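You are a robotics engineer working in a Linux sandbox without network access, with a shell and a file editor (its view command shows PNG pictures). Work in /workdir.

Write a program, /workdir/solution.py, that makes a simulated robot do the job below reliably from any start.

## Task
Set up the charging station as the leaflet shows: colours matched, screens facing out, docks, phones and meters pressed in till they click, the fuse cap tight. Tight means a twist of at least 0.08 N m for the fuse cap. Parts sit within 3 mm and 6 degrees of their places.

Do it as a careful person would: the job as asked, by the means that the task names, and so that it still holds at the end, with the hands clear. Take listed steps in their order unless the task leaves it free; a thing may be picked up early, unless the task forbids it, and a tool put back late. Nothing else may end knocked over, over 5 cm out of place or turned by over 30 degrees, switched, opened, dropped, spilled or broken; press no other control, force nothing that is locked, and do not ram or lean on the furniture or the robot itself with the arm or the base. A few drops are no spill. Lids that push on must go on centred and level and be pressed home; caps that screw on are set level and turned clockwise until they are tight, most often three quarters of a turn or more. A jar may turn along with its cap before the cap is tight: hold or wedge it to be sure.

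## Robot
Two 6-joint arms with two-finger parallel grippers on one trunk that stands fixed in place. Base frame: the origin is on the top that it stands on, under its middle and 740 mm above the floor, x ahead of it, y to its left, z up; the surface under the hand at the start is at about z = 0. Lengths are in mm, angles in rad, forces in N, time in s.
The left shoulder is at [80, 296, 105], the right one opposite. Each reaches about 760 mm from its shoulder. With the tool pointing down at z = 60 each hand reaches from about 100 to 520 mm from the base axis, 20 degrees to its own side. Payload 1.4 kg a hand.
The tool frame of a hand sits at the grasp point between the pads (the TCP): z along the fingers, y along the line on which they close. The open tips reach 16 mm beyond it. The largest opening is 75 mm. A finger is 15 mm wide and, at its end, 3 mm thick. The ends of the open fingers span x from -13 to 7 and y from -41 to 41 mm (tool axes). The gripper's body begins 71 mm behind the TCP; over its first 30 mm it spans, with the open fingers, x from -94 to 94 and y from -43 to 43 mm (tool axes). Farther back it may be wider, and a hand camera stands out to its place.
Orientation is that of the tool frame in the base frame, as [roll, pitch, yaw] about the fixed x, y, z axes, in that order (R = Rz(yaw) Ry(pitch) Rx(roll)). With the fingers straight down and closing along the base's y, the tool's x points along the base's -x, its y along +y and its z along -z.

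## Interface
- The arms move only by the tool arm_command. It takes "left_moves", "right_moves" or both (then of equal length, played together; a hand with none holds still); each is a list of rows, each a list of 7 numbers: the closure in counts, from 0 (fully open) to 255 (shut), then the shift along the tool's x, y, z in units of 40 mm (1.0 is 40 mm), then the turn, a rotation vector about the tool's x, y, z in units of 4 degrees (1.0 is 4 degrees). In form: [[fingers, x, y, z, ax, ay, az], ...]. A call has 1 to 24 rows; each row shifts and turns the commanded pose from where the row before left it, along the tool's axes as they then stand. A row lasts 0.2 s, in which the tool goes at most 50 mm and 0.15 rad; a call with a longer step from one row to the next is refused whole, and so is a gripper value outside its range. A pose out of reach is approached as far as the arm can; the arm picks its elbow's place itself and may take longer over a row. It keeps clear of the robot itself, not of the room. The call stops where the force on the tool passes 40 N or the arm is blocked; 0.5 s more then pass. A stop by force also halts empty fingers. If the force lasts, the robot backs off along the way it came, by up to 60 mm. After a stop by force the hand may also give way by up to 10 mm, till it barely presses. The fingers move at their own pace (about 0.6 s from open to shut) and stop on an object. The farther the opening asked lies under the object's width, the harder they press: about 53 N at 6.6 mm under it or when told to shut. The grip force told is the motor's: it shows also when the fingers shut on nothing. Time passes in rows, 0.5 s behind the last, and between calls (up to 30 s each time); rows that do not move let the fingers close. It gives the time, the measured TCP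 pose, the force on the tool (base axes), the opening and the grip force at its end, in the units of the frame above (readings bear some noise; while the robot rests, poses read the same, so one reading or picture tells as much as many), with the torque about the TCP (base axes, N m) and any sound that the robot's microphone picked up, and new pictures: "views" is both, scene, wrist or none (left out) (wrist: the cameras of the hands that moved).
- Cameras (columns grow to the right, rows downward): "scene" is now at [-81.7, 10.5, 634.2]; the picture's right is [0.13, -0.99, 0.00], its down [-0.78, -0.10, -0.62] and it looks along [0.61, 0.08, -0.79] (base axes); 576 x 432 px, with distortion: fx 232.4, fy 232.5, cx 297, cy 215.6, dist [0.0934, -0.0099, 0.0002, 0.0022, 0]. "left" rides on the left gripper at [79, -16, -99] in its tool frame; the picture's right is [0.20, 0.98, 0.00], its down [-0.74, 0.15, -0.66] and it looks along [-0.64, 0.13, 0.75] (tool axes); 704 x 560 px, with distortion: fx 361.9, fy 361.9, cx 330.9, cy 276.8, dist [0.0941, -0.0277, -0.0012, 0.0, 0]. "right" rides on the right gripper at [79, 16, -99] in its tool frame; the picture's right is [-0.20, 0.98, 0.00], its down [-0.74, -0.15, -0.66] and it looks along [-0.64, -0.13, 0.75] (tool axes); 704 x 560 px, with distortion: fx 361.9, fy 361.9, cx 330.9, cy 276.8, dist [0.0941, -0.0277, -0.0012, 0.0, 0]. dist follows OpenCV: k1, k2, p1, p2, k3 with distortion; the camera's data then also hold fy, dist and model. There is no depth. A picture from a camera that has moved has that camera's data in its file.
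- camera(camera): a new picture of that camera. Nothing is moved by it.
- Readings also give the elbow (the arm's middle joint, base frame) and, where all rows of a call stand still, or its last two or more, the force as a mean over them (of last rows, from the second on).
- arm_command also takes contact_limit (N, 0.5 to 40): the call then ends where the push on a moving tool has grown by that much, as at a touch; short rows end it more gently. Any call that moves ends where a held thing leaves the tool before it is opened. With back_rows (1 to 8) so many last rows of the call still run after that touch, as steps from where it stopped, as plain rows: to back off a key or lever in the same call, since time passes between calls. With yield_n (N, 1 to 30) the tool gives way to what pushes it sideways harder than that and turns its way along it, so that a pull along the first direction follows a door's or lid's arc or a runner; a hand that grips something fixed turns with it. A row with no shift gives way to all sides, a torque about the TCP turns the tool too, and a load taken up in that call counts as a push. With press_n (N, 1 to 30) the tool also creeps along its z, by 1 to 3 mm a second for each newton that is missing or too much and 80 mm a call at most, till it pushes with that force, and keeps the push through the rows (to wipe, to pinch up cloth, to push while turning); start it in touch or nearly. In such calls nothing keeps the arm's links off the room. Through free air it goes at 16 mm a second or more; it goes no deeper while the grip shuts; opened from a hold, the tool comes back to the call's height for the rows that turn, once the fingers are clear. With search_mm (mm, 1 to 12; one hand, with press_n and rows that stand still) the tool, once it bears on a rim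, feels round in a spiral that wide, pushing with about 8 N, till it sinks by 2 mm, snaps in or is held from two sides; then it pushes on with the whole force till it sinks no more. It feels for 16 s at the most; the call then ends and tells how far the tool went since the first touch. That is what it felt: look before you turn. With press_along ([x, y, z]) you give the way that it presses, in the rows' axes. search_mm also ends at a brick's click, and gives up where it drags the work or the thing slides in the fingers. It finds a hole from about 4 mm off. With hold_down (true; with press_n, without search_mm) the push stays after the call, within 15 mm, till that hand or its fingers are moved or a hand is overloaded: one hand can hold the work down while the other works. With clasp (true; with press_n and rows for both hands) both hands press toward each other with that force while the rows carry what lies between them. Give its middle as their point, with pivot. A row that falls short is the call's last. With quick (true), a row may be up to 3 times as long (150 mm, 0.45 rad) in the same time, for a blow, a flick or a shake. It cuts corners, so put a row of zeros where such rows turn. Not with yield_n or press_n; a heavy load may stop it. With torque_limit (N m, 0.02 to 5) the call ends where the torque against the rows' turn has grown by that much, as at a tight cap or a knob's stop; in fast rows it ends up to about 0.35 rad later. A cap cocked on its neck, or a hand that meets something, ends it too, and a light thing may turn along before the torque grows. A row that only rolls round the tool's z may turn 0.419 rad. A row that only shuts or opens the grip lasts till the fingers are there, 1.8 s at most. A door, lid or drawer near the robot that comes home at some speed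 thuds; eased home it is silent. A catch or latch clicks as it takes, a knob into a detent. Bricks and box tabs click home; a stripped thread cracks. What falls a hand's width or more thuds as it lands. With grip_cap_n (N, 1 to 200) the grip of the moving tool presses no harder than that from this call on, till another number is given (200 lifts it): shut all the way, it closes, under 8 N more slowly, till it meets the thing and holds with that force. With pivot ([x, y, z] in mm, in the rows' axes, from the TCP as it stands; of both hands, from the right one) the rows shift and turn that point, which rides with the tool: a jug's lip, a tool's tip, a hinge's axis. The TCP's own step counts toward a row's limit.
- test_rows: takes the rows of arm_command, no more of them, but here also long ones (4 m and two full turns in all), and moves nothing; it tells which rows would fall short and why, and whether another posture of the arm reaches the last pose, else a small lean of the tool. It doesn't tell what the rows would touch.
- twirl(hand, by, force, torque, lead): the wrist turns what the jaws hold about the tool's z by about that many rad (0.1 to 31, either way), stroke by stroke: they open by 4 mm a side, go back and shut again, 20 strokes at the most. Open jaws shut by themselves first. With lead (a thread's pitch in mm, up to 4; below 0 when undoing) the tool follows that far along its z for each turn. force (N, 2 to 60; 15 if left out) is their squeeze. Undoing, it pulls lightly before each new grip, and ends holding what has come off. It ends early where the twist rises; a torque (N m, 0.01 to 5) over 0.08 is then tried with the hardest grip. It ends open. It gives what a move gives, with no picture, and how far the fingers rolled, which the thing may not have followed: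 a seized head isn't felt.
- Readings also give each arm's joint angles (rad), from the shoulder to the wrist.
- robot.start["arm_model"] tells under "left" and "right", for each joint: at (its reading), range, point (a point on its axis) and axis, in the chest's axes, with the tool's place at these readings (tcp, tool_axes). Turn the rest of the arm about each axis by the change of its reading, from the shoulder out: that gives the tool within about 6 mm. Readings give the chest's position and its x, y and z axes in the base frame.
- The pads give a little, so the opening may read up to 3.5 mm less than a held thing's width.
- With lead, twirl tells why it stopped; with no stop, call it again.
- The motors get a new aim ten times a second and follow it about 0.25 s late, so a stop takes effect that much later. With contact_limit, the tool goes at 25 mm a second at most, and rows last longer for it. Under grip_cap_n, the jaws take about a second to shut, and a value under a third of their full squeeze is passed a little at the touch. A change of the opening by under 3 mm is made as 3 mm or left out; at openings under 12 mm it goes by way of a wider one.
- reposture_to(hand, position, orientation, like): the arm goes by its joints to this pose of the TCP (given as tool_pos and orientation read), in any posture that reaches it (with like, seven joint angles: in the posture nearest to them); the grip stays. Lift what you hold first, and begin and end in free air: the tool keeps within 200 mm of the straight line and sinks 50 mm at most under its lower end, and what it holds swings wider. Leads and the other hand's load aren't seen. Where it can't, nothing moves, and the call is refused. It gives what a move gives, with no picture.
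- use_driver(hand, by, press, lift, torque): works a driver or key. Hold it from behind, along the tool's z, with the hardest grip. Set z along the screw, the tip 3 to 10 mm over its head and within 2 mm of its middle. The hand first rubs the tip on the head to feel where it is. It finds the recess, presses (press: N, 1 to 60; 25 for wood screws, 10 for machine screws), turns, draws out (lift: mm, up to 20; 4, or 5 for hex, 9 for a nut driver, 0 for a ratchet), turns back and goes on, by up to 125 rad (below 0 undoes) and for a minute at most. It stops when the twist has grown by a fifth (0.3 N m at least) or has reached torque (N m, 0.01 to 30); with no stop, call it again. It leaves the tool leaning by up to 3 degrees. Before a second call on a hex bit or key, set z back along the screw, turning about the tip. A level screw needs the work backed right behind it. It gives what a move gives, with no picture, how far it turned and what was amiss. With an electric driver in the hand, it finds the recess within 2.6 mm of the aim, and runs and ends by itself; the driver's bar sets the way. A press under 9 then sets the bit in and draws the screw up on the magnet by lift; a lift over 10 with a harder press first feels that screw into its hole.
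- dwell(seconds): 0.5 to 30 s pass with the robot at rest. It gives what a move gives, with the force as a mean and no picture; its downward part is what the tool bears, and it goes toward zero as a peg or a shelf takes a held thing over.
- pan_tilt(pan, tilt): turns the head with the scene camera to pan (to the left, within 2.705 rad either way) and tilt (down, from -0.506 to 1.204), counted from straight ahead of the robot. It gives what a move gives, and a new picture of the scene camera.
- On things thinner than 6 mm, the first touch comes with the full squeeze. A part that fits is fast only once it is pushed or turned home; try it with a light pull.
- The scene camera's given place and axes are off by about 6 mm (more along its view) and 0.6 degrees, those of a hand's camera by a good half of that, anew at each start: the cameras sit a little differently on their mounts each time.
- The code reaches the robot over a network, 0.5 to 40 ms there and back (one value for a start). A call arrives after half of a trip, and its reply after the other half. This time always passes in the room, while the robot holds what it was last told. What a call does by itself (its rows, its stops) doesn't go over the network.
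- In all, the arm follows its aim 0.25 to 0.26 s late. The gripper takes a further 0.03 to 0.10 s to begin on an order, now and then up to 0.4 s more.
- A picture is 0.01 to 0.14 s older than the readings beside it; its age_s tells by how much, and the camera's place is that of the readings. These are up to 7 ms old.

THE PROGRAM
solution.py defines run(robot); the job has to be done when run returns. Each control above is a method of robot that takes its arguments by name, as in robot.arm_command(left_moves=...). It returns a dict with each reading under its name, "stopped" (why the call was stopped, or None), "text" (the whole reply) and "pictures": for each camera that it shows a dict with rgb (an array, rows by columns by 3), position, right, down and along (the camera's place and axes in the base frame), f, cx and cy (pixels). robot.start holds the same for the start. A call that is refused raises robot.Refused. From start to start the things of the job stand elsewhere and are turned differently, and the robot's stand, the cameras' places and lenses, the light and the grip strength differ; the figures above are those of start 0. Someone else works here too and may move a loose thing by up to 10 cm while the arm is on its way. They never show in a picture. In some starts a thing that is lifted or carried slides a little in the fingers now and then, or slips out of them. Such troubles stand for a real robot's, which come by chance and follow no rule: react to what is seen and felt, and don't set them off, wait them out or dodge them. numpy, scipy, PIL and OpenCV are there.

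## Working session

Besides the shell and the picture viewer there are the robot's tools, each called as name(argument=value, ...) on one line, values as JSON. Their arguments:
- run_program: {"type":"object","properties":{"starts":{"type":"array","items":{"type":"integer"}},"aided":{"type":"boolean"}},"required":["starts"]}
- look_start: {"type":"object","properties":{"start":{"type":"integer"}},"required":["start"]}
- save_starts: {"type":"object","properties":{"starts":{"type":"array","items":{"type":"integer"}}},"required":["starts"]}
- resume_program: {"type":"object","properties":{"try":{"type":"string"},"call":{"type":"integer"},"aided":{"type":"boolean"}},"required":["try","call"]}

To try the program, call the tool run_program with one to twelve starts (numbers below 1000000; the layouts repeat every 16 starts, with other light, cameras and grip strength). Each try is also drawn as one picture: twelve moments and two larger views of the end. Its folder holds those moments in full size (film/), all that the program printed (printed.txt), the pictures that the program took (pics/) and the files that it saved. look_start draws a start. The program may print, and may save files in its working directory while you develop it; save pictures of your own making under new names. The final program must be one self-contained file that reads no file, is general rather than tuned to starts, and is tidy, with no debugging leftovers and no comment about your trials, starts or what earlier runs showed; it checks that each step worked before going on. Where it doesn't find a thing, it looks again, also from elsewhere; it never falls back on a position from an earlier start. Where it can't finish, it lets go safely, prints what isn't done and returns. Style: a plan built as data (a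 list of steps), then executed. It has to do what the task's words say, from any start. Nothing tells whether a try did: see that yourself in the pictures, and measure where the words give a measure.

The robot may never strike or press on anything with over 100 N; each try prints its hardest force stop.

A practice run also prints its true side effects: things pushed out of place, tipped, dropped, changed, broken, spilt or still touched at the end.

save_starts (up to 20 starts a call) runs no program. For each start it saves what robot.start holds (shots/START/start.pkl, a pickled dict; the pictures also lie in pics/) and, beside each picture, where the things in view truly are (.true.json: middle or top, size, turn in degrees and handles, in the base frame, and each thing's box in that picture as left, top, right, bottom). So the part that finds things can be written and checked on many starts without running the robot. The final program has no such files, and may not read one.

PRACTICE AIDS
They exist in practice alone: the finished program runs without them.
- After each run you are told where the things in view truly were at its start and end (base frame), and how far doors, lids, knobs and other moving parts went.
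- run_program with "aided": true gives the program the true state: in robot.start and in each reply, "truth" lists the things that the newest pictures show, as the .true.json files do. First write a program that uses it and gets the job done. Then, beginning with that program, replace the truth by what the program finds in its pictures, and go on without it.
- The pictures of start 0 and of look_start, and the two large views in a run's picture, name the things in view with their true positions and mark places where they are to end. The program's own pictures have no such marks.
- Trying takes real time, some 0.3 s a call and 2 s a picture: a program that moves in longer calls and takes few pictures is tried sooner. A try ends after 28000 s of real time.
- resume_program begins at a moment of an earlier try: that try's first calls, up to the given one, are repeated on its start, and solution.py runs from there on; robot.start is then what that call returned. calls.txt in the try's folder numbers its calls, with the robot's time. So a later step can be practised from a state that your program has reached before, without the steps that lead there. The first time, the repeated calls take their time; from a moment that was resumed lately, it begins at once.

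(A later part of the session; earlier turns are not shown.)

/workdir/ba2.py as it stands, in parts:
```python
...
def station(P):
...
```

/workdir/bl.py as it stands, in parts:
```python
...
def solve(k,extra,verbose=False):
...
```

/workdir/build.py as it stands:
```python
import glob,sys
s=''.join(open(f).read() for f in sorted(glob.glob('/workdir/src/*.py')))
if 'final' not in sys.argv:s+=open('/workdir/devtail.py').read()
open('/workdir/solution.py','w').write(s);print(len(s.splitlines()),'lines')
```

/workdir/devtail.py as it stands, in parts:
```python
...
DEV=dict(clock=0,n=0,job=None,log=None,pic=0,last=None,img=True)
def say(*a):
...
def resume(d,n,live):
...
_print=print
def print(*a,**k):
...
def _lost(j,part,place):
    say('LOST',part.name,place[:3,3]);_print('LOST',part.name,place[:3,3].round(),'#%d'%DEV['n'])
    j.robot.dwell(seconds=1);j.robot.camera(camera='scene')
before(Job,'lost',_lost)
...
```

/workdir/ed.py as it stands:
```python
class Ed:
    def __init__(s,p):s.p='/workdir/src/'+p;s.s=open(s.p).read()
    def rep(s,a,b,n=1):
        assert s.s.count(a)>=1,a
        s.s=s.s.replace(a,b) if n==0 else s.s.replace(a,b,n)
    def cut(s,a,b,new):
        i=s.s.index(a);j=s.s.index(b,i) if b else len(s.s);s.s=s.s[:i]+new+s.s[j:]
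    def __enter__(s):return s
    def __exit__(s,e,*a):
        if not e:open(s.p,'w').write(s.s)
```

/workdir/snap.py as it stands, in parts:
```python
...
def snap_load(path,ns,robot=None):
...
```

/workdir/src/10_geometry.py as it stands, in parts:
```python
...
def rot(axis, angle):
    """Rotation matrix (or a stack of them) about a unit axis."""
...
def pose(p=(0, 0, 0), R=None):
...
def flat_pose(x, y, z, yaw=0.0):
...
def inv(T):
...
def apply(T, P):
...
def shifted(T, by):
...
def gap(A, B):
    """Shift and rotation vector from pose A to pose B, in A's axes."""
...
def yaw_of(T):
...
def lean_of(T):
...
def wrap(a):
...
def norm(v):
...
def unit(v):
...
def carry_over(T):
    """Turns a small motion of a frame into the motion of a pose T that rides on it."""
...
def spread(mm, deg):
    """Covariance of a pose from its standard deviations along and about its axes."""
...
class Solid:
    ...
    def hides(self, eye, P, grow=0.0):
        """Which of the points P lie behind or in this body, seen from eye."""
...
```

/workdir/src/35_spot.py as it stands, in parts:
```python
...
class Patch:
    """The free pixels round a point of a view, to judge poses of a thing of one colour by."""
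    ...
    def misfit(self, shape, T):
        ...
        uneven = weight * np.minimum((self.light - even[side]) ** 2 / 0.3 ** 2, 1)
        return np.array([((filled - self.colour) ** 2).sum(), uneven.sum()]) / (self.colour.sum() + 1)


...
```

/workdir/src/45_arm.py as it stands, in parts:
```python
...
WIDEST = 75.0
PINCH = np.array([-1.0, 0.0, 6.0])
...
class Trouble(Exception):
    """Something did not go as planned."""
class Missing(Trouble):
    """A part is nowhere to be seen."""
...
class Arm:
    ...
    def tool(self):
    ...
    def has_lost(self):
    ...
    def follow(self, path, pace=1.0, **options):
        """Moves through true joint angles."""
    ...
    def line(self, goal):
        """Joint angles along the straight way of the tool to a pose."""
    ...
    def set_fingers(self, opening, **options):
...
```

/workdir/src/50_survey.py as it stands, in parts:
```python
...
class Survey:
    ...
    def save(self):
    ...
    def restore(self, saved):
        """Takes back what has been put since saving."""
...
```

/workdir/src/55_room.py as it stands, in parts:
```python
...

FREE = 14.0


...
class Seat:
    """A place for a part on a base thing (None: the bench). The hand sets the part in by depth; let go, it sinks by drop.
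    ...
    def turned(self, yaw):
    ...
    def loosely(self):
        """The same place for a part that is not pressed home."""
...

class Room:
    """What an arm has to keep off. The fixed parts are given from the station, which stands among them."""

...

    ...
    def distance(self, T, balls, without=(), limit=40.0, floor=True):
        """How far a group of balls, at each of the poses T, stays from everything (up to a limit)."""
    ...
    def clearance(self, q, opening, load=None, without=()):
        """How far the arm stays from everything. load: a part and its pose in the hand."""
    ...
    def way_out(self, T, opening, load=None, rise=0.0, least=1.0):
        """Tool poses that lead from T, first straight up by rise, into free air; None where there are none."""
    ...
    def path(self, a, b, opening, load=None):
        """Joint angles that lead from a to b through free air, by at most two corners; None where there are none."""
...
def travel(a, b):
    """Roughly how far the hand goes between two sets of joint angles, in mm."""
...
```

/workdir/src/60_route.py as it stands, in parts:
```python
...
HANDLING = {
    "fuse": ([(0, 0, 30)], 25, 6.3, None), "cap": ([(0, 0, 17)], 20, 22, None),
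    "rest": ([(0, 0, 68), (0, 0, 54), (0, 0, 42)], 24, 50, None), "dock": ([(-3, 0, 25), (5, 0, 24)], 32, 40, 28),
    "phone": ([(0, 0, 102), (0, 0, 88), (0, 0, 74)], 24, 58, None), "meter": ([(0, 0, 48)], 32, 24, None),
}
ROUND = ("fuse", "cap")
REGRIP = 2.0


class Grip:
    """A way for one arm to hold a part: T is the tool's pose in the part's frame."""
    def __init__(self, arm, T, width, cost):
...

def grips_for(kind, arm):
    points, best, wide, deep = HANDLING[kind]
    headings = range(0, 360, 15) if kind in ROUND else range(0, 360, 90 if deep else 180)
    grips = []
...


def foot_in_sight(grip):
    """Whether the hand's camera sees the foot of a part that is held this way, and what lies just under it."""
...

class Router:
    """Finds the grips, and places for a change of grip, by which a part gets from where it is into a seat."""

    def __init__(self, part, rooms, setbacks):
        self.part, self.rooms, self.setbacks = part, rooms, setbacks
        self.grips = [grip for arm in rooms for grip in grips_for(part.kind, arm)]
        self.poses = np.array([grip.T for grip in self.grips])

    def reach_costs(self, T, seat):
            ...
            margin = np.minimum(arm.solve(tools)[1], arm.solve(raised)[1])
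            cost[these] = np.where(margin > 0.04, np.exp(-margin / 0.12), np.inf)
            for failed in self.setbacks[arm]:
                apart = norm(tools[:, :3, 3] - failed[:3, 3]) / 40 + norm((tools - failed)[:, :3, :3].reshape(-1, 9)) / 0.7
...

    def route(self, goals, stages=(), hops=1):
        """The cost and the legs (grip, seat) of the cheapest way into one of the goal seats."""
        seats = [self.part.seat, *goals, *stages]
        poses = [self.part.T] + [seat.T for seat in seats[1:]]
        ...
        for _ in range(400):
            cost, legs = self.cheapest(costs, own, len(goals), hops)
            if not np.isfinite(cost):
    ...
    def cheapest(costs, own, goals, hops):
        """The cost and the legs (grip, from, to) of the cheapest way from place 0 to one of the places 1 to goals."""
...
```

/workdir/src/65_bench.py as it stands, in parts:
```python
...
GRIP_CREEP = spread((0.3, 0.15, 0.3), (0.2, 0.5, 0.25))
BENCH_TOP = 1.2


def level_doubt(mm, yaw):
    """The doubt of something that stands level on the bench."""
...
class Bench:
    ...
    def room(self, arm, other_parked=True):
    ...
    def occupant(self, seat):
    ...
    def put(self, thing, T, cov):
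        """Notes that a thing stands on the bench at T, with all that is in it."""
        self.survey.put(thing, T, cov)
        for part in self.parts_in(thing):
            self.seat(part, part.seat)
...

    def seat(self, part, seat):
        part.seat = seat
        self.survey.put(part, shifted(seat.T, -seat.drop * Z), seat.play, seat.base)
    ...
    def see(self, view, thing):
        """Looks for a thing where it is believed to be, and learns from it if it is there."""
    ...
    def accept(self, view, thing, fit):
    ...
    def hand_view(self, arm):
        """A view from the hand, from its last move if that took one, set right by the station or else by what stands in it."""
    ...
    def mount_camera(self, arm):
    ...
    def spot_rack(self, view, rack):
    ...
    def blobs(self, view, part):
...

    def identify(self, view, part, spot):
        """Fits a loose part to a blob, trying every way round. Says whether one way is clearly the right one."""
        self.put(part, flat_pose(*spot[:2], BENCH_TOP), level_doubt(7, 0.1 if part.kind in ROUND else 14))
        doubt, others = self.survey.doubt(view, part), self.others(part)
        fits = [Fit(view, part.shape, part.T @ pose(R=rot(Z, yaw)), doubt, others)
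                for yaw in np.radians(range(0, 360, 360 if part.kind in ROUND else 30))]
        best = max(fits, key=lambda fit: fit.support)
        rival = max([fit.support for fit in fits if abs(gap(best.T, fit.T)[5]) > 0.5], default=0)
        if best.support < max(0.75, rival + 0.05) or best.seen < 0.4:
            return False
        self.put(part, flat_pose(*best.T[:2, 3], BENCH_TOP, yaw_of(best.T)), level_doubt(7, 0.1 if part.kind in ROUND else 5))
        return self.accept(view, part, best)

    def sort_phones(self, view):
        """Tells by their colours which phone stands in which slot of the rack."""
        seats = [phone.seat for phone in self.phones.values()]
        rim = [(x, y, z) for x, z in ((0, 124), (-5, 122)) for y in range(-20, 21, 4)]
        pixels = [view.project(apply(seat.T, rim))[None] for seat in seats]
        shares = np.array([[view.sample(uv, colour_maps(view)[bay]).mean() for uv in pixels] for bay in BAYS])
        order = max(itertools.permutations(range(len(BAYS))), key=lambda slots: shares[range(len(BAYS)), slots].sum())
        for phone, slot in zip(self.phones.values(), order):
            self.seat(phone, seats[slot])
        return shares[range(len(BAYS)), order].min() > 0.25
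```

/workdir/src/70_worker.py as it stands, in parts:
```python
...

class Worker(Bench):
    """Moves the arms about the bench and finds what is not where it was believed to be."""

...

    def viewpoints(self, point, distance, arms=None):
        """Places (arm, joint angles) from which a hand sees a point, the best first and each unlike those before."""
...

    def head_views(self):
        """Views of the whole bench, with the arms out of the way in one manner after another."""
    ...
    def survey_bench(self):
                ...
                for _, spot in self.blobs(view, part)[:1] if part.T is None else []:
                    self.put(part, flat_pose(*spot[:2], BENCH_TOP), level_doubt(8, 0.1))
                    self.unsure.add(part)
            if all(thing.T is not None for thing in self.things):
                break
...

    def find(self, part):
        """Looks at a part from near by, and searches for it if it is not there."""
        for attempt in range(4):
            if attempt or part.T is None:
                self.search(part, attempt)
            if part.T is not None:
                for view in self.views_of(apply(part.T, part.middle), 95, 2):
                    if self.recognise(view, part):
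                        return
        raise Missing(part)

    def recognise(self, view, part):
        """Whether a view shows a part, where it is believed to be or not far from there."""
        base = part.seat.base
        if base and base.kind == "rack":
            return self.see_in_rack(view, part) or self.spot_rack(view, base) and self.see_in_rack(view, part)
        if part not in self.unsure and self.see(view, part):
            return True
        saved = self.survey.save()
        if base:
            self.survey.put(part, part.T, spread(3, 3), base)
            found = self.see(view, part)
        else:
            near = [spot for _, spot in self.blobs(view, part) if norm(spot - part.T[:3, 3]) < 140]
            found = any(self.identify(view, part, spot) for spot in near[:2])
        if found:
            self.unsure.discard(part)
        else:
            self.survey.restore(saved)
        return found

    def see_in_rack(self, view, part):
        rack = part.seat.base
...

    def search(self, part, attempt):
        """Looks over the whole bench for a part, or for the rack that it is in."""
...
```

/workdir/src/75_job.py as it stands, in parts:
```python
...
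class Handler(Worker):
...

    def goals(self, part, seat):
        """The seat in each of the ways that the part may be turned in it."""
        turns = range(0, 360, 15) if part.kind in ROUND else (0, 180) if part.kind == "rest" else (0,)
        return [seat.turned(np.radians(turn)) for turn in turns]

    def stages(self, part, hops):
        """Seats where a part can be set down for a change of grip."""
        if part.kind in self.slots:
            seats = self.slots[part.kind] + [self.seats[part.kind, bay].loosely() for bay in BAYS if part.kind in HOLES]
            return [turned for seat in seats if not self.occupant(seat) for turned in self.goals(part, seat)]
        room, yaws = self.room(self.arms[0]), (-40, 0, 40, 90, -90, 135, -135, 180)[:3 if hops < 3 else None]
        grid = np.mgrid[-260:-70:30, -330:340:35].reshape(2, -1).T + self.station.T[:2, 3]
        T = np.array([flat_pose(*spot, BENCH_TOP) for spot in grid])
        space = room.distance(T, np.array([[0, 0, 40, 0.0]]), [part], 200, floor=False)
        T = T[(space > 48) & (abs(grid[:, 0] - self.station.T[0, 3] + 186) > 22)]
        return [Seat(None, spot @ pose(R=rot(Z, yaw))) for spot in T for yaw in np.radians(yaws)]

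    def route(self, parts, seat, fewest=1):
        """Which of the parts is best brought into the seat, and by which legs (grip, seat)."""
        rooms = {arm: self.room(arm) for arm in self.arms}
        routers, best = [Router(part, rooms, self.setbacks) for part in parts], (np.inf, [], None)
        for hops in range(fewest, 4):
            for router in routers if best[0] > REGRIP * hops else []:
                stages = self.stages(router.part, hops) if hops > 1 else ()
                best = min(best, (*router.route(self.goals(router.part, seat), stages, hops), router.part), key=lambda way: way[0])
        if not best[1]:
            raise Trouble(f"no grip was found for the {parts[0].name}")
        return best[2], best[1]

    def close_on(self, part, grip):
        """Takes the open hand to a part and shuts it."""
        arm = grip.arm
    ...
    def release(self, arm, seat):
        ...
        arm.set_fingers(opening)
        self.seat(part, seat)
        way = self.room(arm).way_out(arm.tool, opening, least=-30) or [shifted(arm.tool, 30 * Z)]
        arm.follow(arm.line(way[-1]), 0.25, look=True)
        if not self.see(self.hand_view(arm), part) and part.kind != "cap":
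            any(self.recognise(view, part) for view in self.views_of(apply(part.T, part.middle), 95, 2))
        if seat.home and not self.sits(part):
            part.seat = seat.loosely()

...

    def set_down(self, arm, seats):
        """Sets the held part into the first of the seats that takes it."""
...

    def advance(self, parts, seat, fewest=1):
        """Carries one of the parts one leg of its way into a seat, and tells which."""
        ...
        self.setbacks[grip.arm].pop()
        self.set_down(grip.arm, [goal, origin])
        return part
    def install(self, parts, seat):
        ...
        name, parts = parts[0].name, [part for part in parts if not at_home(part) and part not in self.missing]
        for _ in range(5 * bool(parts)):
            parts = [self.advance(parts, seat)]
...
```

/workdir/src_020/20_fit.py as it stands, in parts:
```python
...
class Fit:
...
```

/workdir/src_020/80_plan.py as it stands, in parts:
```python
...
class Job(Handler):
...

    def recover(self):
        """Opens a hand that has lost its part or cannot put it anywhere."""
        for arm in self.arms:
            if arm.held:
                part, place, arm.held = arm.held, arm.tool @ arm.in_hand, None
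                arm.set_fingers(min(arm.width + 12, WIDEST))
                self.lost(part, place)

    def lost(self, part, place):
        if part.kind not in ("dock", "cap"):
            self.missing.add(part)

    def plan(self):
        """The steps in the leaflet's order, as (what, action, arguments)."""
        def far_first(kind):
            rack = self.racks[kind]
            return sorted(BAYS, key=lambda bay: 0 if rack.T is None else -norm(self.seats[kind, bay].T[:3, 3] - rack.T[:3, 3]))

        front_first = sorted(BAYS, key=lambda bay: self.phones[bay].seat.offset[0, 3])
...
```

```bash
cd /workdir && cp -r src src_025 && cat > /tmp/e.py <<'E'
import sys;sys.path.insert(0,'/workdir')
from ed import Ed
with Ed('35_spot.py') as e:
    e.rep("""        return np.array([((filled - self.colour) ** 2).sum(), uneven.sum()]) / (self.colour.sum() + 1)""",
          """        return ((filled - self.colour) ** 2 + 0.3 * uneven).sum() / (self.colour.sum() + 1)""")
with Ed('55_room.py') as e:
    e.rep("FREE = 14.0\n","""FREE, BENCH_TOP = 14.0, 1.2
FACES = [np.eye(3), *(rot(axis, way * np.pi / 2) for axis in (Y, X) for way in (-1, 1)), rot(Y, np.pi)]
""")
    e.rep("""class Room:
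""",'''def face_of(T):
    """Of the ways that a part can lie, the one nearest to a pose."""
    return max(FACES, key=lambda face: face[2] @ T[2, :3])


def resting(part, R, spot, yaw):
    """The pose of a part that is turned by R and then by yaw, and touches the bench under a spot."""
    R = rot(Z, yaw) @ R
    return pose((*(spot[:2] - R[:2] @ part.middle), BENCH_TOP - (part.corners @ R[2]).min()), R)


class Room:
''')
with Ed('60_route.py') as e:
    e.rep("REGRIP = 2.0\n","""REGRIP, TUMBLE = 2.0, 66
BULGES = np.array([(87, 0, -108, 26), (-95, 0, -58, 2), (-89, 0, -68, 9)])
""")
    e.rep("def foot_in_sight(",'''def tumbling(part):
    """For a part that has fallen over, in its frame: what is up, what is to come up next, and the axis of that turn."""
    up = face_of(part.T)[2]
    ahead = X if up[2] < -0.5 else Z
    return up, ahead, np.cross(ahead, up)


def tumbling_grips(part, arm):
    up, ahead, axis = tumbling(part)
    grips = []
    for lean, across in itertools.product(range(-15, 48, 3), (axis, -axis)):
        along = -rot(axis, -np.radians(lean)) @ up
        T = pose(part.middle + 5 * up + 4 * ahead, np.c_[np.cross(across, along), across, along]) @ pose(-PINCH)
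        grips.append(Grip(arm, T, np.ptp(part.corners @ axis), ((lean - TUMBLE / 2) / 30) ** 2))
    return grips


def has_fallen(part):
    return lean_of(part.T) > np.pi / 4


def foot_in_sight(''')
    e.rep("""        self.grips = [grip for arm in rooms for grip in grips_for(part.kind, arm)]""",
          """        self.grips = [grip for arm in rooms for grip in (tumbling_grips if has_fallen(part) else grips_for)(part, arm)]""")
    e.rep("""def grips_for(kind, arm):
    points, best, wide, deep = HANDLING[kind]
    headings = range(0, 360, 15) if kind in ROUND""","""def grips_for(part, arm):
    points, best, wide, deep = HANDLING[part.kind]
    headings = range(0, 360, 15) if part.kind in ROUND""")
    e.rep("""            cost[these] = np.where(margin > 0.04, np.exp(-margin / 0.12), np.inf)
""","""            lowest = (tools[:, 2, :3] @ BULGES[:, :3].T + tools[:, 2, 3:] - BULGES[:, 3]).min(1)
            cost[these] = np.where((margin > 0.04) & (lowest > MAT + 4), np.exp(-margin / 0.12), np.inf)
""")
with Ed('65_bench.py') as e:
    e.rep("BENCH_TOP = 1.2\n","")
    e.rep('''        """Notes that a thing stands on the bench at T, with all that is in it."""
        self.survey.put(thing, T, cov)
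''','''        """Notes that a thing lies on the bench at T, with all that is in it. cov goes by the bench's axes."""
        A = carry_over(pose(R=T[:3, :3]))
        self.survey.put(thing, T, A @ cov @ A.T)
''')
    e.rep('''    def seat(self, part, seat):
''','''    def suspect(self, part, spot):
        """Notes that a loose part lies near a spot, in a way that is not known."""
        self.put(part, flat_pose(*spot[:2], BENCH_TOP), level_doubt(8, 0.1))
        self.unsure.add(part)

    def seat(self, part, seat):
''')
    e.cut("    def identify(self, view, part, spot):","    def sort_phones(",'''    def identify(self, view, part, spot):
        """Fits a loose part to a blob, trying each way that it may lie. Says whether one is clearly the right one."""
        self.suspect(part, spot)
        if part.kind == "cap":
            fit = Fit(view, part.shape, part.T, self.survey.doubt(view, part), self.others(part))
            return fit.support > 0.75 and fit.seen > 0.4 and self.accept(view, part, fit)
        doubt, others = self.survey.doubt(view, part) + spread(0, (0, 0, 14)), self.others(part)
        patch = Patch(view, spot, 42, part.name.split()[0], others)

        def rated(T, share):
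            A = carry_over(inv(part.T) @ T)
            fit = Fit(view, part.shape, T, share * A @ doubt @ A.T, others)
            return patch.misfit(part.shape, fit.T) + 0.2 * (1 - fit.support), fit

        ways = [rated(resting(part, face, spot, yaw), 1) for face in FACES for yaw in np.radians(range(0, 360, 30))]
        ways.sort(key=lambda way: way[0])
        ways = sorted(ways + [rated(fit.T, 0.3) for _, fit in ways[:10]], key=lambda way: way[0])
        misfit, best = ways[0]
        rival = min(other for other, fit in ways if norm(gap(best.T, fit.T)[3:]) > 0.5)
        if misfit > min(0.22, rival - 0.035) or best.support < 0.72 or best.seen < 0.2:
            return False
        face = face_of(best.T)
        self.put(part, resting(part, face, apply(best.T, part.middle), yaw_of(best.T[:3, :3] @ face.T)), level_doubt(7, 5))
        return self.accept(view, part, best)

''')
with Ed('70_worker.py') as e:
    e.cut("    def viewpoints(self","    def head_views(",'''    def viewpoint(self, point, distance, arms, taken):
        """The best place (arm, joint angles, camera's position) from which a hand sees a point, away from those taken."""
        places, spots = [], point + 12 * np.r_[np.eye(3), -np.eye(3)[:2]]
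        screens = [(solid, inv(thing.T)) for thing in self.things
                   if thing.T is not None and norm(apply(thing.T, thing.middle) - point) > 20
                   for solid in thing.shape.solids if thing.T[2, 3] + solid.points[:, 2].max() > point[2] + 5]
        ways = np.array(list(itertools.product((-50, -25, 0, 25, 50), range(0, 61, 12), range(-100, 101, 25), (1, 1.3, 1.7))))
        for arm in arms:
            reach = point - arm.chain.points[0]
            bearing = np.degrees(np.arctan2(reach[1], reach[0]))
            T = np.array([pose(point, tool_axes(bearing + turn, tilt) @ rot(Z, np.radians(roll))) @ pose(-far * distance * Z)
                          for turn, tilt, roll, far in ways])
            (q, margin), eyes = arm.solve(T), (T @ arm.mount)[:, :3, 3]
            fine = (margin > 0.08) & np.all([norm(eyes - eye) > 80 for eye in taken], 0)
            if fine.any():
                fine[fine] = self.room(arm).clearance(q[fine], WIDEST) > 28
            slant = np.degrees(np.arccos(unit(eyes - point)[:, 2]))
            cost = 2 * ways[:, 3] + ((slant - 38) / 30) ** 2 + abs(ways[:, 2]) / 150 + abs(ways[:, 0]) / 100
            cost += norm(reach) / 150 + travel(arm.angles, q) / 1500
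            hidden = np.zeros((len(spots), len(T)), bool)
            for (solid, back), (k, spot) in itertools.product(screens, enumerate(spots)):
                hidden[k] |= solid.hides(apply(back, spot), apply(back, eyes))
            places += zip((cost + 5 * hidden.mean(0))[fine], itertools.repeat(arm), q[fine], eyes[fine])
        return min(places, key=lambda place: place[0])[1:] if places else None

    def views_of(self, target, distance, count, arms=None):
        """Up to count views from different sides of a point, or of a thing where it is believed to be at the time."""
        taken = []
        for _ in range(count):
            point = apply(target.T, target.middle) if isinstance(target, Thing) else target
            place = self.viewpoint(point, distance, arms or self.arms, taken)
            if place is None:
                return
            arm, angles, eye = place
            taken.append(eye)
            try:
                self.travel(arm, angles, WIDEST, look=True)
            except Trouble:
                continue
            self.mount_camera(arm)
            yield self.hand_view(arm)

''')
    e.rep("""                    self.put(part, flat_pose(*spot[:2], BENCH_TOP), level_doubt(8, 0.1))
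                    self.unsure.add(part)
            if all(""","""                    self.suspect(part, spot)
            if all(""")
    e.cut("    def find(self, part):","    def see_in_rack(",'''    def find(self, part):
        """Looks at a part from near by, and searches for it if it is not there."""
        for _ in itertools.chain([part] * (part.T is not None), self.search(part)):
            if any(self.recognise(view, part) for view in self.views_of(part, 95, 3)):
                return
        raise Missing(part)

    def recognise(self, view, part):
        """Whether a view shows a part, where it is believed to be or not far from there."""
        base, saved = part.seat.base, self.survey.save()
        if base and base.kind == "rack":
            found = self.see_in_rack(view, part) or self.spot_rack(view, base) and self.see_in_rack(view, part)
        elif part not in self.unsure and self.see(view, part):
            found = True
        elif base:
            self.survey.put(part, part.T, spread(3, 3), base)
            found = self.see(view, part)
            if not found:
                self.survey.restore(saved)
        else:
            near = [spot for _, spot in self.blobs(view, part) if norm(spot - part.T[:3, 3]) < 140][:2]
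            found = any(self.identify(view, part, spot) for spot in near)
            if near and not found:
                self.suspect(part, near[0])
        if found:
            self.unsure.discard(part)
        return found

''')
    e.cut("    def search(self, part, attempt):",None,'''    def search(self, part):
        """Looks over the bench with the head, then with the hands. Yields whenever the part has a new likely place."""
        base, tried = part.seat.base if part.seat else None, []
        if base is None and part.kind not in LOOSE or base and base.kind != "rack":
            return
        patrol = (view for spot in PATROL for view in self.views_of(apply(self.station.T, spot), 150, 1))
        for view in itertools.chain(self.head_views(), patrol):
            if not view.arm:
                self.see(view, self.station)
            if base:
                if (self.spot_rack(view, base) or not view.arm) and part.T is not None:
                    yield part
                continue
            for _, spot in self.blobs(view, part)[:2]:
                if all(norm(spot - other) > 30 for other in tried):
                    tried.append(spot)
                    self.suspect(part, spot)
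                    yield part
''')
    e.rep("""class Worker(Bench):
""","""PATROL = [(x, y, -25) for x, ys in ((-130, (300, 100, -100, -300)), (90, (-320, -100, 100, 320))) for y in ys]


class Worker(Bench):
""")
with Ed('60_route.py') as e:
    e.rep('ROUND = ("fuse", "cap")','ROUND, LOOSE = ("fuse", "cap"), ("dock", "cap")')
with Ed('75_job.py') as e:
    e.cut("    def goals(self, part, seat):","    def route(self",'''    def goals(self, part, seat):
        """The seat in each of the ways that the part may be turned in it. A fallen part is first tipped up on the bench."""
        if part.T is not None and has_fallen(part):
            return self.on_bench(part, face_of(part.T) @ rot(tumbling(part)[2], np.radians(TUMBLE)), range(0, 360, 30))
        turns = range(0, 360, 15) if part.kind in ROUND else (0, 180) if part.kind == "rest" else (0,)
        return [seat.turned(np.radians(turn)) for turn in turns]

    def on_bench(self, part, R, yaws):
        """Seats on free spots of the bench, clear of the mat's edge, for a part that is turned by R and then by a yaw."""
        grid = np.mgrid[-260:-70:30, -330:340:35].reshape(2, -1).T + self.station.T[:2, 3]
        T = np.array([flat_pose(*spot, BENCH_TOP) for spot in grid])
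        space = self.room(self.arms[0]).distance(T, np.array([[0, 0, 40, 0.0]]), [part], 200, floor=False)
        spots = grid[(space > 48) & (abs(grid[:, 0] - self.station.T[0, 3] + 186) > 22)]
        return [Seat(None, resting(part, R, spot, yaw)) for spot in spots for yaw in np.radians(yaws)]

    def stages(self, part, hops):
        """Seats where a part can be set down for a change of grip."""
        if part.kind in self.slots:
            seats = self.slots[part.kind] + [self.seats[part.kind, bay].loosely() for bay in BAYS if part.kind in HOLES]
            return [turned for seat in seats if not self.occupant(seat) for turned in self.goals(part, seat)]
        yaws = (-40, 0, 40, 90, -90, 135, -135, 180)
        return self.on_bench(part, face_of(part.T), yaws if hops > 2 or has_fallen(part) else yaws[:3])

    def refuges(self, arm, face):
        """Seats for the held part as it is held, those within easy reach first: its kind's own, then the bare bench."""
        part = arm.held
        for seats in (self.stages(part, 1) if part.kind in self.slots else [], self.on_bench(part, face, range(0, 360, 45))):
            margins = [arm.solve(self.holding(arm, seat, 0))[1][0] for seat in seats]
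            yield from [seats[k] for k in np.argsort(margins)[::-1][:8] if margins[k] > 0.03]

''')
    e.rep("""            any(self.recognise(view, part) for view in self.views_of(apply(part.T, part.middle), 95, 2))
""","""            any(self.recognise(view, part) for view in self.views_of(part, 95, 2))
""")
    e.rep("""        self.seat(part, seat)
        way = self.room(arm).way_out(arm.tool, opening, least=-30) or [shifted(arm.tool, 30 * Z)]
        arm.follow(arm.line(way[-1]), 0.25, look=True)
        if not self.see(""","""        self.seat(part, seat)
        way = self.room(arm).way_out(arm.tool, opening, least=-30) or [shifted(arm.tool, 30 * Z)]
        arm.follow(arm.line(way[-1]), 0.25, look=True)
        if face_of(seat.T)[2] @ seat.T[2, :3] < 0.97:
            self.unsure.add(part)
            self.recognise(self.hand_view(arm), part)
        elif not self.see(""")
    e.cut("    def set_down(self, arm, seats):","    def advance(",'''    def set_down(self, arm, goal, origin):
        """Sets the held part into its goal; failing that, back where it was or wherever else there is room."""
        for seat in itertools.chain([goal, origin], self.refuges(arm, face_of(origin.T))):
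            try:
                return self.place(arm, seat)
            except Trouble as trouble:
                if arm.held is None or arm.has_lost():
                    raise
                self.setbacks[arm].append(self.holding(arm, seat, 0))
                print(f"{trouble}; trying another way")
        raise Trouble(f"there is no place for the {arm.held.name}")

''')
    e.rep("self.set_down(grip.arm, [goal, origin])","self.set_down(grip.arm, goal, origin)")
    e.rep("for _ in range(5 * bool(parts)):","for _ in range(8 * bool(parts)):")
with Ed('80_plan.py') as e:
    e.cut("    def recover(self):","    def plan(self):",'''    def recover(self):
        """Opens a hand that has lost its part. One that has no place for its part first lowers it till it touches."""
        for arm in self.arms:
            if arm.held:
                if not arm.has_lost():
                    height = apply(arm.tool @ arm.in_hand, arm.held.corners)[:, 2].min()
                    arm.follow(arm.line(shifted(arm.tool, -height * Z)), 0.1, contact_limit=15)
                part, place, arm.held = arm.held, arm.tool @ arm.in_hand, None
                arm.set_fingers(min(arm.width + 12, WIDEST))
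                self.lost(part, place)

    def lost(self, part, place):
        if part.kind in LOOSE:
            self.suspect(part, place[:3, 3])
        else:
            self.missing.add(part)

''')
E
python /tmp/e.py && python build.py && cat > tb1.py <<'E'
from dev import *
from snap import *
j=snap_load('runs/022_start44/snap/281.pkl',globals());a=[a for a in j.arms if a.held][0];part=a.held;a.held=None
for x in j.arms:x.q=x.parked
rng=np.random.default_rng(int(sys.argv[1]))
for k in range(int(sys.argv[2])):
    while True:
        spot=rng.uniform((150,-250),(420,420));fi=rng.integers(1,6);T=resting(part,FACES[fi],spot,rng.uniform(0,6.3))
        if j.room(a).distance(T[None],part.balls,[part],floor=False)[0]>4:break
    j.put(part,T,level_doubt(1,1));o=[];t0=time.time();seat=j.seats['dock','yellow']
    try:
      for leg in range(7):
        _,legs=j.route([part],seat);g,s=legs[0];W=part.T@g.T;W2=s.T@g.T
        o.append('%s%.0f>%.0f(%d)'%(g.arm.side[0],np.degrees(np.arccos(-W[2,2])),np.degrees(np.arccos(-W2[2,2])),len(legs)))
        if s.base:break
        f=face_of(s.T);j.put(part,resting(part,f,apply(s.T,part.middle),yaw_of(s.T[:3,:3]@f.T)),level_doubt(1,1))
    except Trouble as e:o.append('NONE')
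    print(fi,spot.round(),' '.join(o),'%.0fs'%(time.time()-t0),flush=True)
t0=time.time();print(j.viewpoint(np.array([511,110,14.]),95,j.arms,[])[1:],time.time()-t0)
E
(timeout 500 python tb1.py 1 14 > /tmp/c1.txt 2>&1 &) ; timeout 500 python tb1.py 0 14; sleep 15; cat /tmp/c1.txt
```

```text
2286 lines
2 [322. -69.] r3>3(2) r33>33(1) l40>40(1) 7s
5 [151. 324.] NONE 2s
1 [ 347. -132.] r9>9(2) r33>33(1) r32>32(2) l36>36(1) 7s
4 [254. 418.] NONE 2s
4 [186. 233.] l33>33(1) l32>32(2) l36>36(1) 6s
4 [234.  76.] r9>9(2) r33>33(1) r44>44(1) 5s
4 [310. -24.] r9>9(2) r33>33(1) r44>44(1) 6s
4 [272. 284.] l24>42(1) r32>32(2) l36>36(1) 5s
3 [284. 105.] l21>45(1) l36>36(1) 2s
4 [262. 242.] l30>36(1) l28>28(2) l36>36(1) 6s
4 [181. 238.] r30>36(1) r32>32(2) l36>36(1) 3s
5 [ 408. -150.] r18>18(2) r33>33(1) r21>45(1) r32>32(2) l36>36(1) 8s
1 [296.  47.] r24>42(1) l40>40(1) 3s
1 [ 344. -239.] r18>48(1) r32>32(2) l36>36(1) 2s
(array([0.36, 0.84, 0.7 , 1.4 , 1.56, 0.4 ]), array([390.48, 103.43, 196.9 ])) 0.2570507526397705
1 [260. 118.] l33>33(1) l32>32(2) l36>36(1) 4s
1 [205. -74.] l27>39(1) l24>24(2) l36>36(1) 3s
1 [226.  75.] r33>33(1) l40>40(1) 3s
3 [193. 400.] l33>33(1) l36>36(1) 2s
3 [318. 270.] l3>3(2) r33>33(1) r44>44(1) 6s
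2 [310. -76.] l18>18(2) l33>33(1) l36>36(1) 9s
5 [288. 255.] l24>42(1) l18>48(1) l32>32(2) l36>36(1) 8s
4 [ 367. -122.] r27>39(1) r44>44(1) 2s
5 [ 224. -245.] r12>12(2) r33>33(1) r21>45(1) r32>32(2) l36>36(1) 9s
5 [344. 310.] NONE 2s
2 [323. 289.] l0>0(2) l33>33(1) l36>36(1) 9s
2 [191.  73.] l33>33(1) r48>48(1) 2s
5 [ 309. -234.] r24>42(1) r21>45(1) r32>32(2) l36>36(1) 4s
3 [398. 304.] l9>9(2) r36>30(1) r44>44(1) 6s
(array([0.36, 0.84, 0.7 , 1.4 , 1.56, 0.4 ]), array([390.48, 103.43, 196.9 ])) 0.2508883476257324
```

```bash
cd /workdir && cat > /tmp/e.py <<'E'
import sys;sys.path.insert(0,'/workdir')
from ed import Ed
with Ed('60_route.py') as e:
    e.cut("def tumbling(part):","    grips = []\n    for lean",'''def tumbling_grips(part, arm, up, ahead):
    """Grips by which a part that lies with its axis up on top is tipped till its axis ahead comes on top."""
    axis = np.cross(ahead, up)
''')
    e.rep("""    def __init__(self, part, rooms, setbacks):
        self.part, self.rooms, self.setbacks = part, rooms, setbacks
        self.grips = [grip for arm in rooms for grip in (tumbling_grips if has_fallen(part) else grips_for)(part, arm)]
""","""    def __init__(self, part, grips, goals, rooms, setbacks):
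        self.part, self.grips, self.goals, self.rooms, self.setbacks = part, grips, goals, rooms, setbacks
""")
    e.rep("    def route(self, goals, stages=(), hops=1):","    def route(self, stages, hops):")
    e.rep("seats = [self.part.seat, *goals, *stages]","seats = [self.part.seat, *self.goals, *stages]")
    e.rep("self.cheapest(costs, own, len(goals), hops)","self.cheapest(costs, own, len(self.goals), hops)")
with Ed('75_job.py') as e:
    e.cut("    def goals(self, part, seat):","        turns = range",'''    def turns(self, part, seat):
        """The seat in each of the ways that the part may be turned in it."""
''')
    e.rep("for turned in self.goals(part, seat)]","for turned in self.turns(part, seat)]")
    e.cut("    def route(self, parts","        if not best[1]:",'''    def tasks(self, part, seat):
        """Sets of grips, each with the seats that it is to bring the part into. A fallen part is first tipped up."""
        if not has_fallen(part):
            return [([grip for arm in self.arms for grip in grips_for(part, arm)], self.turns(part, seat))]
        face = face_of(part.T)
        return [([grip for arm in self.arms for grip in tumbling_grips(part, arm, face[2], ahead)],
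                 self.on_bench(part, face @ rot(np.cross(ahead, face[2]), np.radians(TUMBLE)), range(0, 360, 30)))
                for ahead in ((X, -X, Y, -Y) if face[2, 2] < -0.5 else (Z,))]

    def route(self, parts, seat, fewest=1):
        """Which of the parts is best brought into the seat, and by which legs (grip, seat)."""
        rooms, best = {arm: self.room(arm) for arm in self.arms}, (np.inf, [], None)
        routers = [Router(part, *task, rooms, self.setbacks) for part in parts for task in self.tasks(part, seat)]
        for hops in range(fewest, 4):
            for router in routers if best[0] > REGRIP * hops else []:
                stages = self.stages(router.part, hops) if hops > 1 else ()
                best = min(best, (*router.route(stages, hops), router.part), key=lambda way: way[0])
''')
E
python /tmp/e.py && python build.py && timeout 300 python tb1.py 0 4; cat > exp.py <<'E'
def experiment(robot,n):
    j=resume('022_start%d'%n,{44:281,46:323}[n],robot)
    j.setbacks={a:[] for a in j.arms}
    j.recover()
    print(j.attempt('dock',j.install,([j.docks['yellow']],j.seats['dock','yellow'])))
E
grep -n "^ *28[0-3]" runs/022_start44/calls.txt | cut -c1-150
```

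```text
2286 lines
2 [322. -69.] r3>3(2) r33>33(1) l40>40(1) 7s
5 [151. 324.] l39>27(1) l21>45(1) r32>32(2) l36>36(1) 6s
1 [ 347. -132.] r9>9(2) r33>33(1) r32>32(2) l36>36(1) 5s
4 [254. 418.] NONE 1s
(array([0.36, 0.84, 0.7 , 1.4 , 1.56, 0.4 ]), array([390.48, 103.43, 196.9 ])) 0.2563958168029785
280:280 526.6 s reposture_to
281:281 528.6 s arm_command
282:282 529.8 s arm_command
283:283 531.3 s dwell
```

resume_program(try="022_start44", call=281, aided=true)

```text
start 44: the program ran to its end; ended at 623 s after 56 calls; force stops 0; side effects: none; picture: runs/025_start44/film.png
truly, at the start (base frame, mm): back rest middle [409.0, -231.0, 51.0], turned -102.0 degrees; back rest middle [452.0, -239.0, 51.0], turned -102.0 degrees; back rest middle [495.0, -248.0, 51.0], turned -102.0 degrees; back rest middle [538.0, -257.0, 51.0], turned -102.0 degrees; red dock middle [509.0, -72.0, 15.0], turned -76.0 degrees; red phone middle [367.0, 367.0, 70.0], turned -83.0 degrees; plug-in meter middle [255.0, 23.0, 41.0], turned -84.0 degrees; yellow dock middle [243.0, 264.0, 15.0], turned 126.0 degrees; yellow phone middle [470.0, 380.0, 70.0], turned -83.0 degrees; plug-in meter middle [261.0, -25.0, 41.0], turned -84.0 degrees; green dock middle [113.0, -2.0, 13.0], turned 135.0 degrees; green phone middle [315.0, 360.0, 70.0], turned -83.0 degrees; plug-in meter middle [266.0, -72.0, 41.0], turned -84.0 degrees; blue dock middle [199.0, 177.0, 14.0], turned 50.0 degrees; blue phone middle [418.0, 373.0, 70.0], turned -83.0 degrees; plug-in meter middle [271.0, -120.0, 41.0], turned -84.0 degrees
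truly, at the end (base frame, mm): back rest middle [460.0, 132.0, 59.0], turned -90.0 degrees; back rest middle [460.0, 54.0, 59.0], turned -90.0 degrees; back rest middle [460.0, -24.0, 59.0], turned -90.0 degrees; back rest middle [538.0, -257.0, 51.0], turned -101.0 degrees; red dock middle [440.0, 210.0, 41.0], turned -90.0 degrees; red phone middle [367.0, 367.0, 70.0], turned -83.0 degrees; plug-in meter middle [255.0, 23.0, 41.0], turned -84.0 degrees; yellow dock middle [440.0, 132.0, 41.0], turned -90.0 degrees; yellow phone middle [470.0, 380.0, 70.0], turned -83.0 degrees; plug-in meter middle [261.0, -25.0, 41.0], turned -84.0 degrees; green dock middle [113.0, -2.0, 13.0], turned 135.0 degrees; green phone middle [315.0, 360.0, 70.0], turned -83.0 degrees; plug-in meter middle [266.0, -72.0, 41.0], turned -83.0 degrees; blue dock middle [199.0, 177.0, 14.0], turned 50.0 degrees; blue phone middle [418.0, 373.0, 70.0], turned -83.0 degrees; plug-in meter middle [272.0, -120.0, 41.0], turned -84.0 degrees
LOST yellow dock [346. 114.  65.] #1
True
clock 623 calls 56 cpu 14
```

```bash
cd /workdir && cat > exp.py <<'E'
def truth_of(j,part):
    r=j.robot.camera(camera='scene')
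    return [(t['centre'],t['yaw'],t.get('tilt')) for t in r.get('truth') or [] if t['name']==part.name]
def drop(j,part,seat,rng):
    j.find(part);_,legs=j.route([part],seat);g=legs[0][0];arm=g.arm;j.pick(part,g);room=j.room(arm)
    for _ in range(500):
        p=j.station.T[:3,3]*(1,1,0)+rng.uniform((-220,-250,55),(-30,300,110));T=pose(p,tool_axes(rng.uniform(-50,50),rng.uniform(0,45))@rot(Z,rng.uniform(-.6,.6)))
        q,m=arm.solve(T)
        if m[0]>.1 and room.clearance(q,75,(part,arm.in_hand))[0]>16:break
    j.travel(arm,q[0]);place=arm.tool@arm.in_hand;arm.held=None;arm.set_fingers(75);j.robot.dwell(seconds=1);j.lost(part,place)
def experiment(robot,n):
    j=Job(robot);j.survey_bench();rng=np.random.default_rng(n)
    for a in j.arms:j.attempt('cal',j.calibrate,(a,))
    for k,bay in enumerate(list(BAYS)*2):
        part,seat=j.docks[bay],j.seats['dock',bay]
        if part in j.missing:continue
        try:
            say('STEP drop',bay);drop(j,part,seat,rng);t0=DEV['clock'];j.find(part);fi=[i for i,f in enumerate(FACES) if f is face_of(part.T)][0];c=0;first=apply(part.T,part.middle).round()
            while has_fallen(part) and c<6:
                j.advance([part],seat);c+=1
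                if part in j.unsure:j.find(part)
            _print(bay,'#%d'%DEV['n'],'face',fi,first,'legs',c,'%.0f s'%(DEV['clock']-t0),'yaw %.0f'%np.degrees(wrap(yaw_of(part.T)-np.pi/2)),truth_of(j,part))
        except Trouble as e:
            _print(bay,'#%d'%DEV['n'],e,truth_of(j,part));j.missing.add(part);j.recover()
    try:
        drop(j,j.cap,j.seats['cap'],rng)
        for v in j.views_of(j.cap,95,3):j.recognise(v,j.cap)
        _print('cap #%d'%DEV['n'],truth_of(j,j.cap))
    except Trouble as e:_print(e)
E
sed -i "s/_print('LOST',part.name,place\[:3,3\].round(),'#%d'%DEV\['n'\])/os.path.exists('\/workdir\/exp.py') or _print('LOST',part.name,place[:3,3].round(),'#%d'%DEV['n'])/; s/^    j.robot.dwell(seconds=1);j.robot.camera(camera='scene')$//" devtail.py && python build.py
```

```text
2286 lines
```

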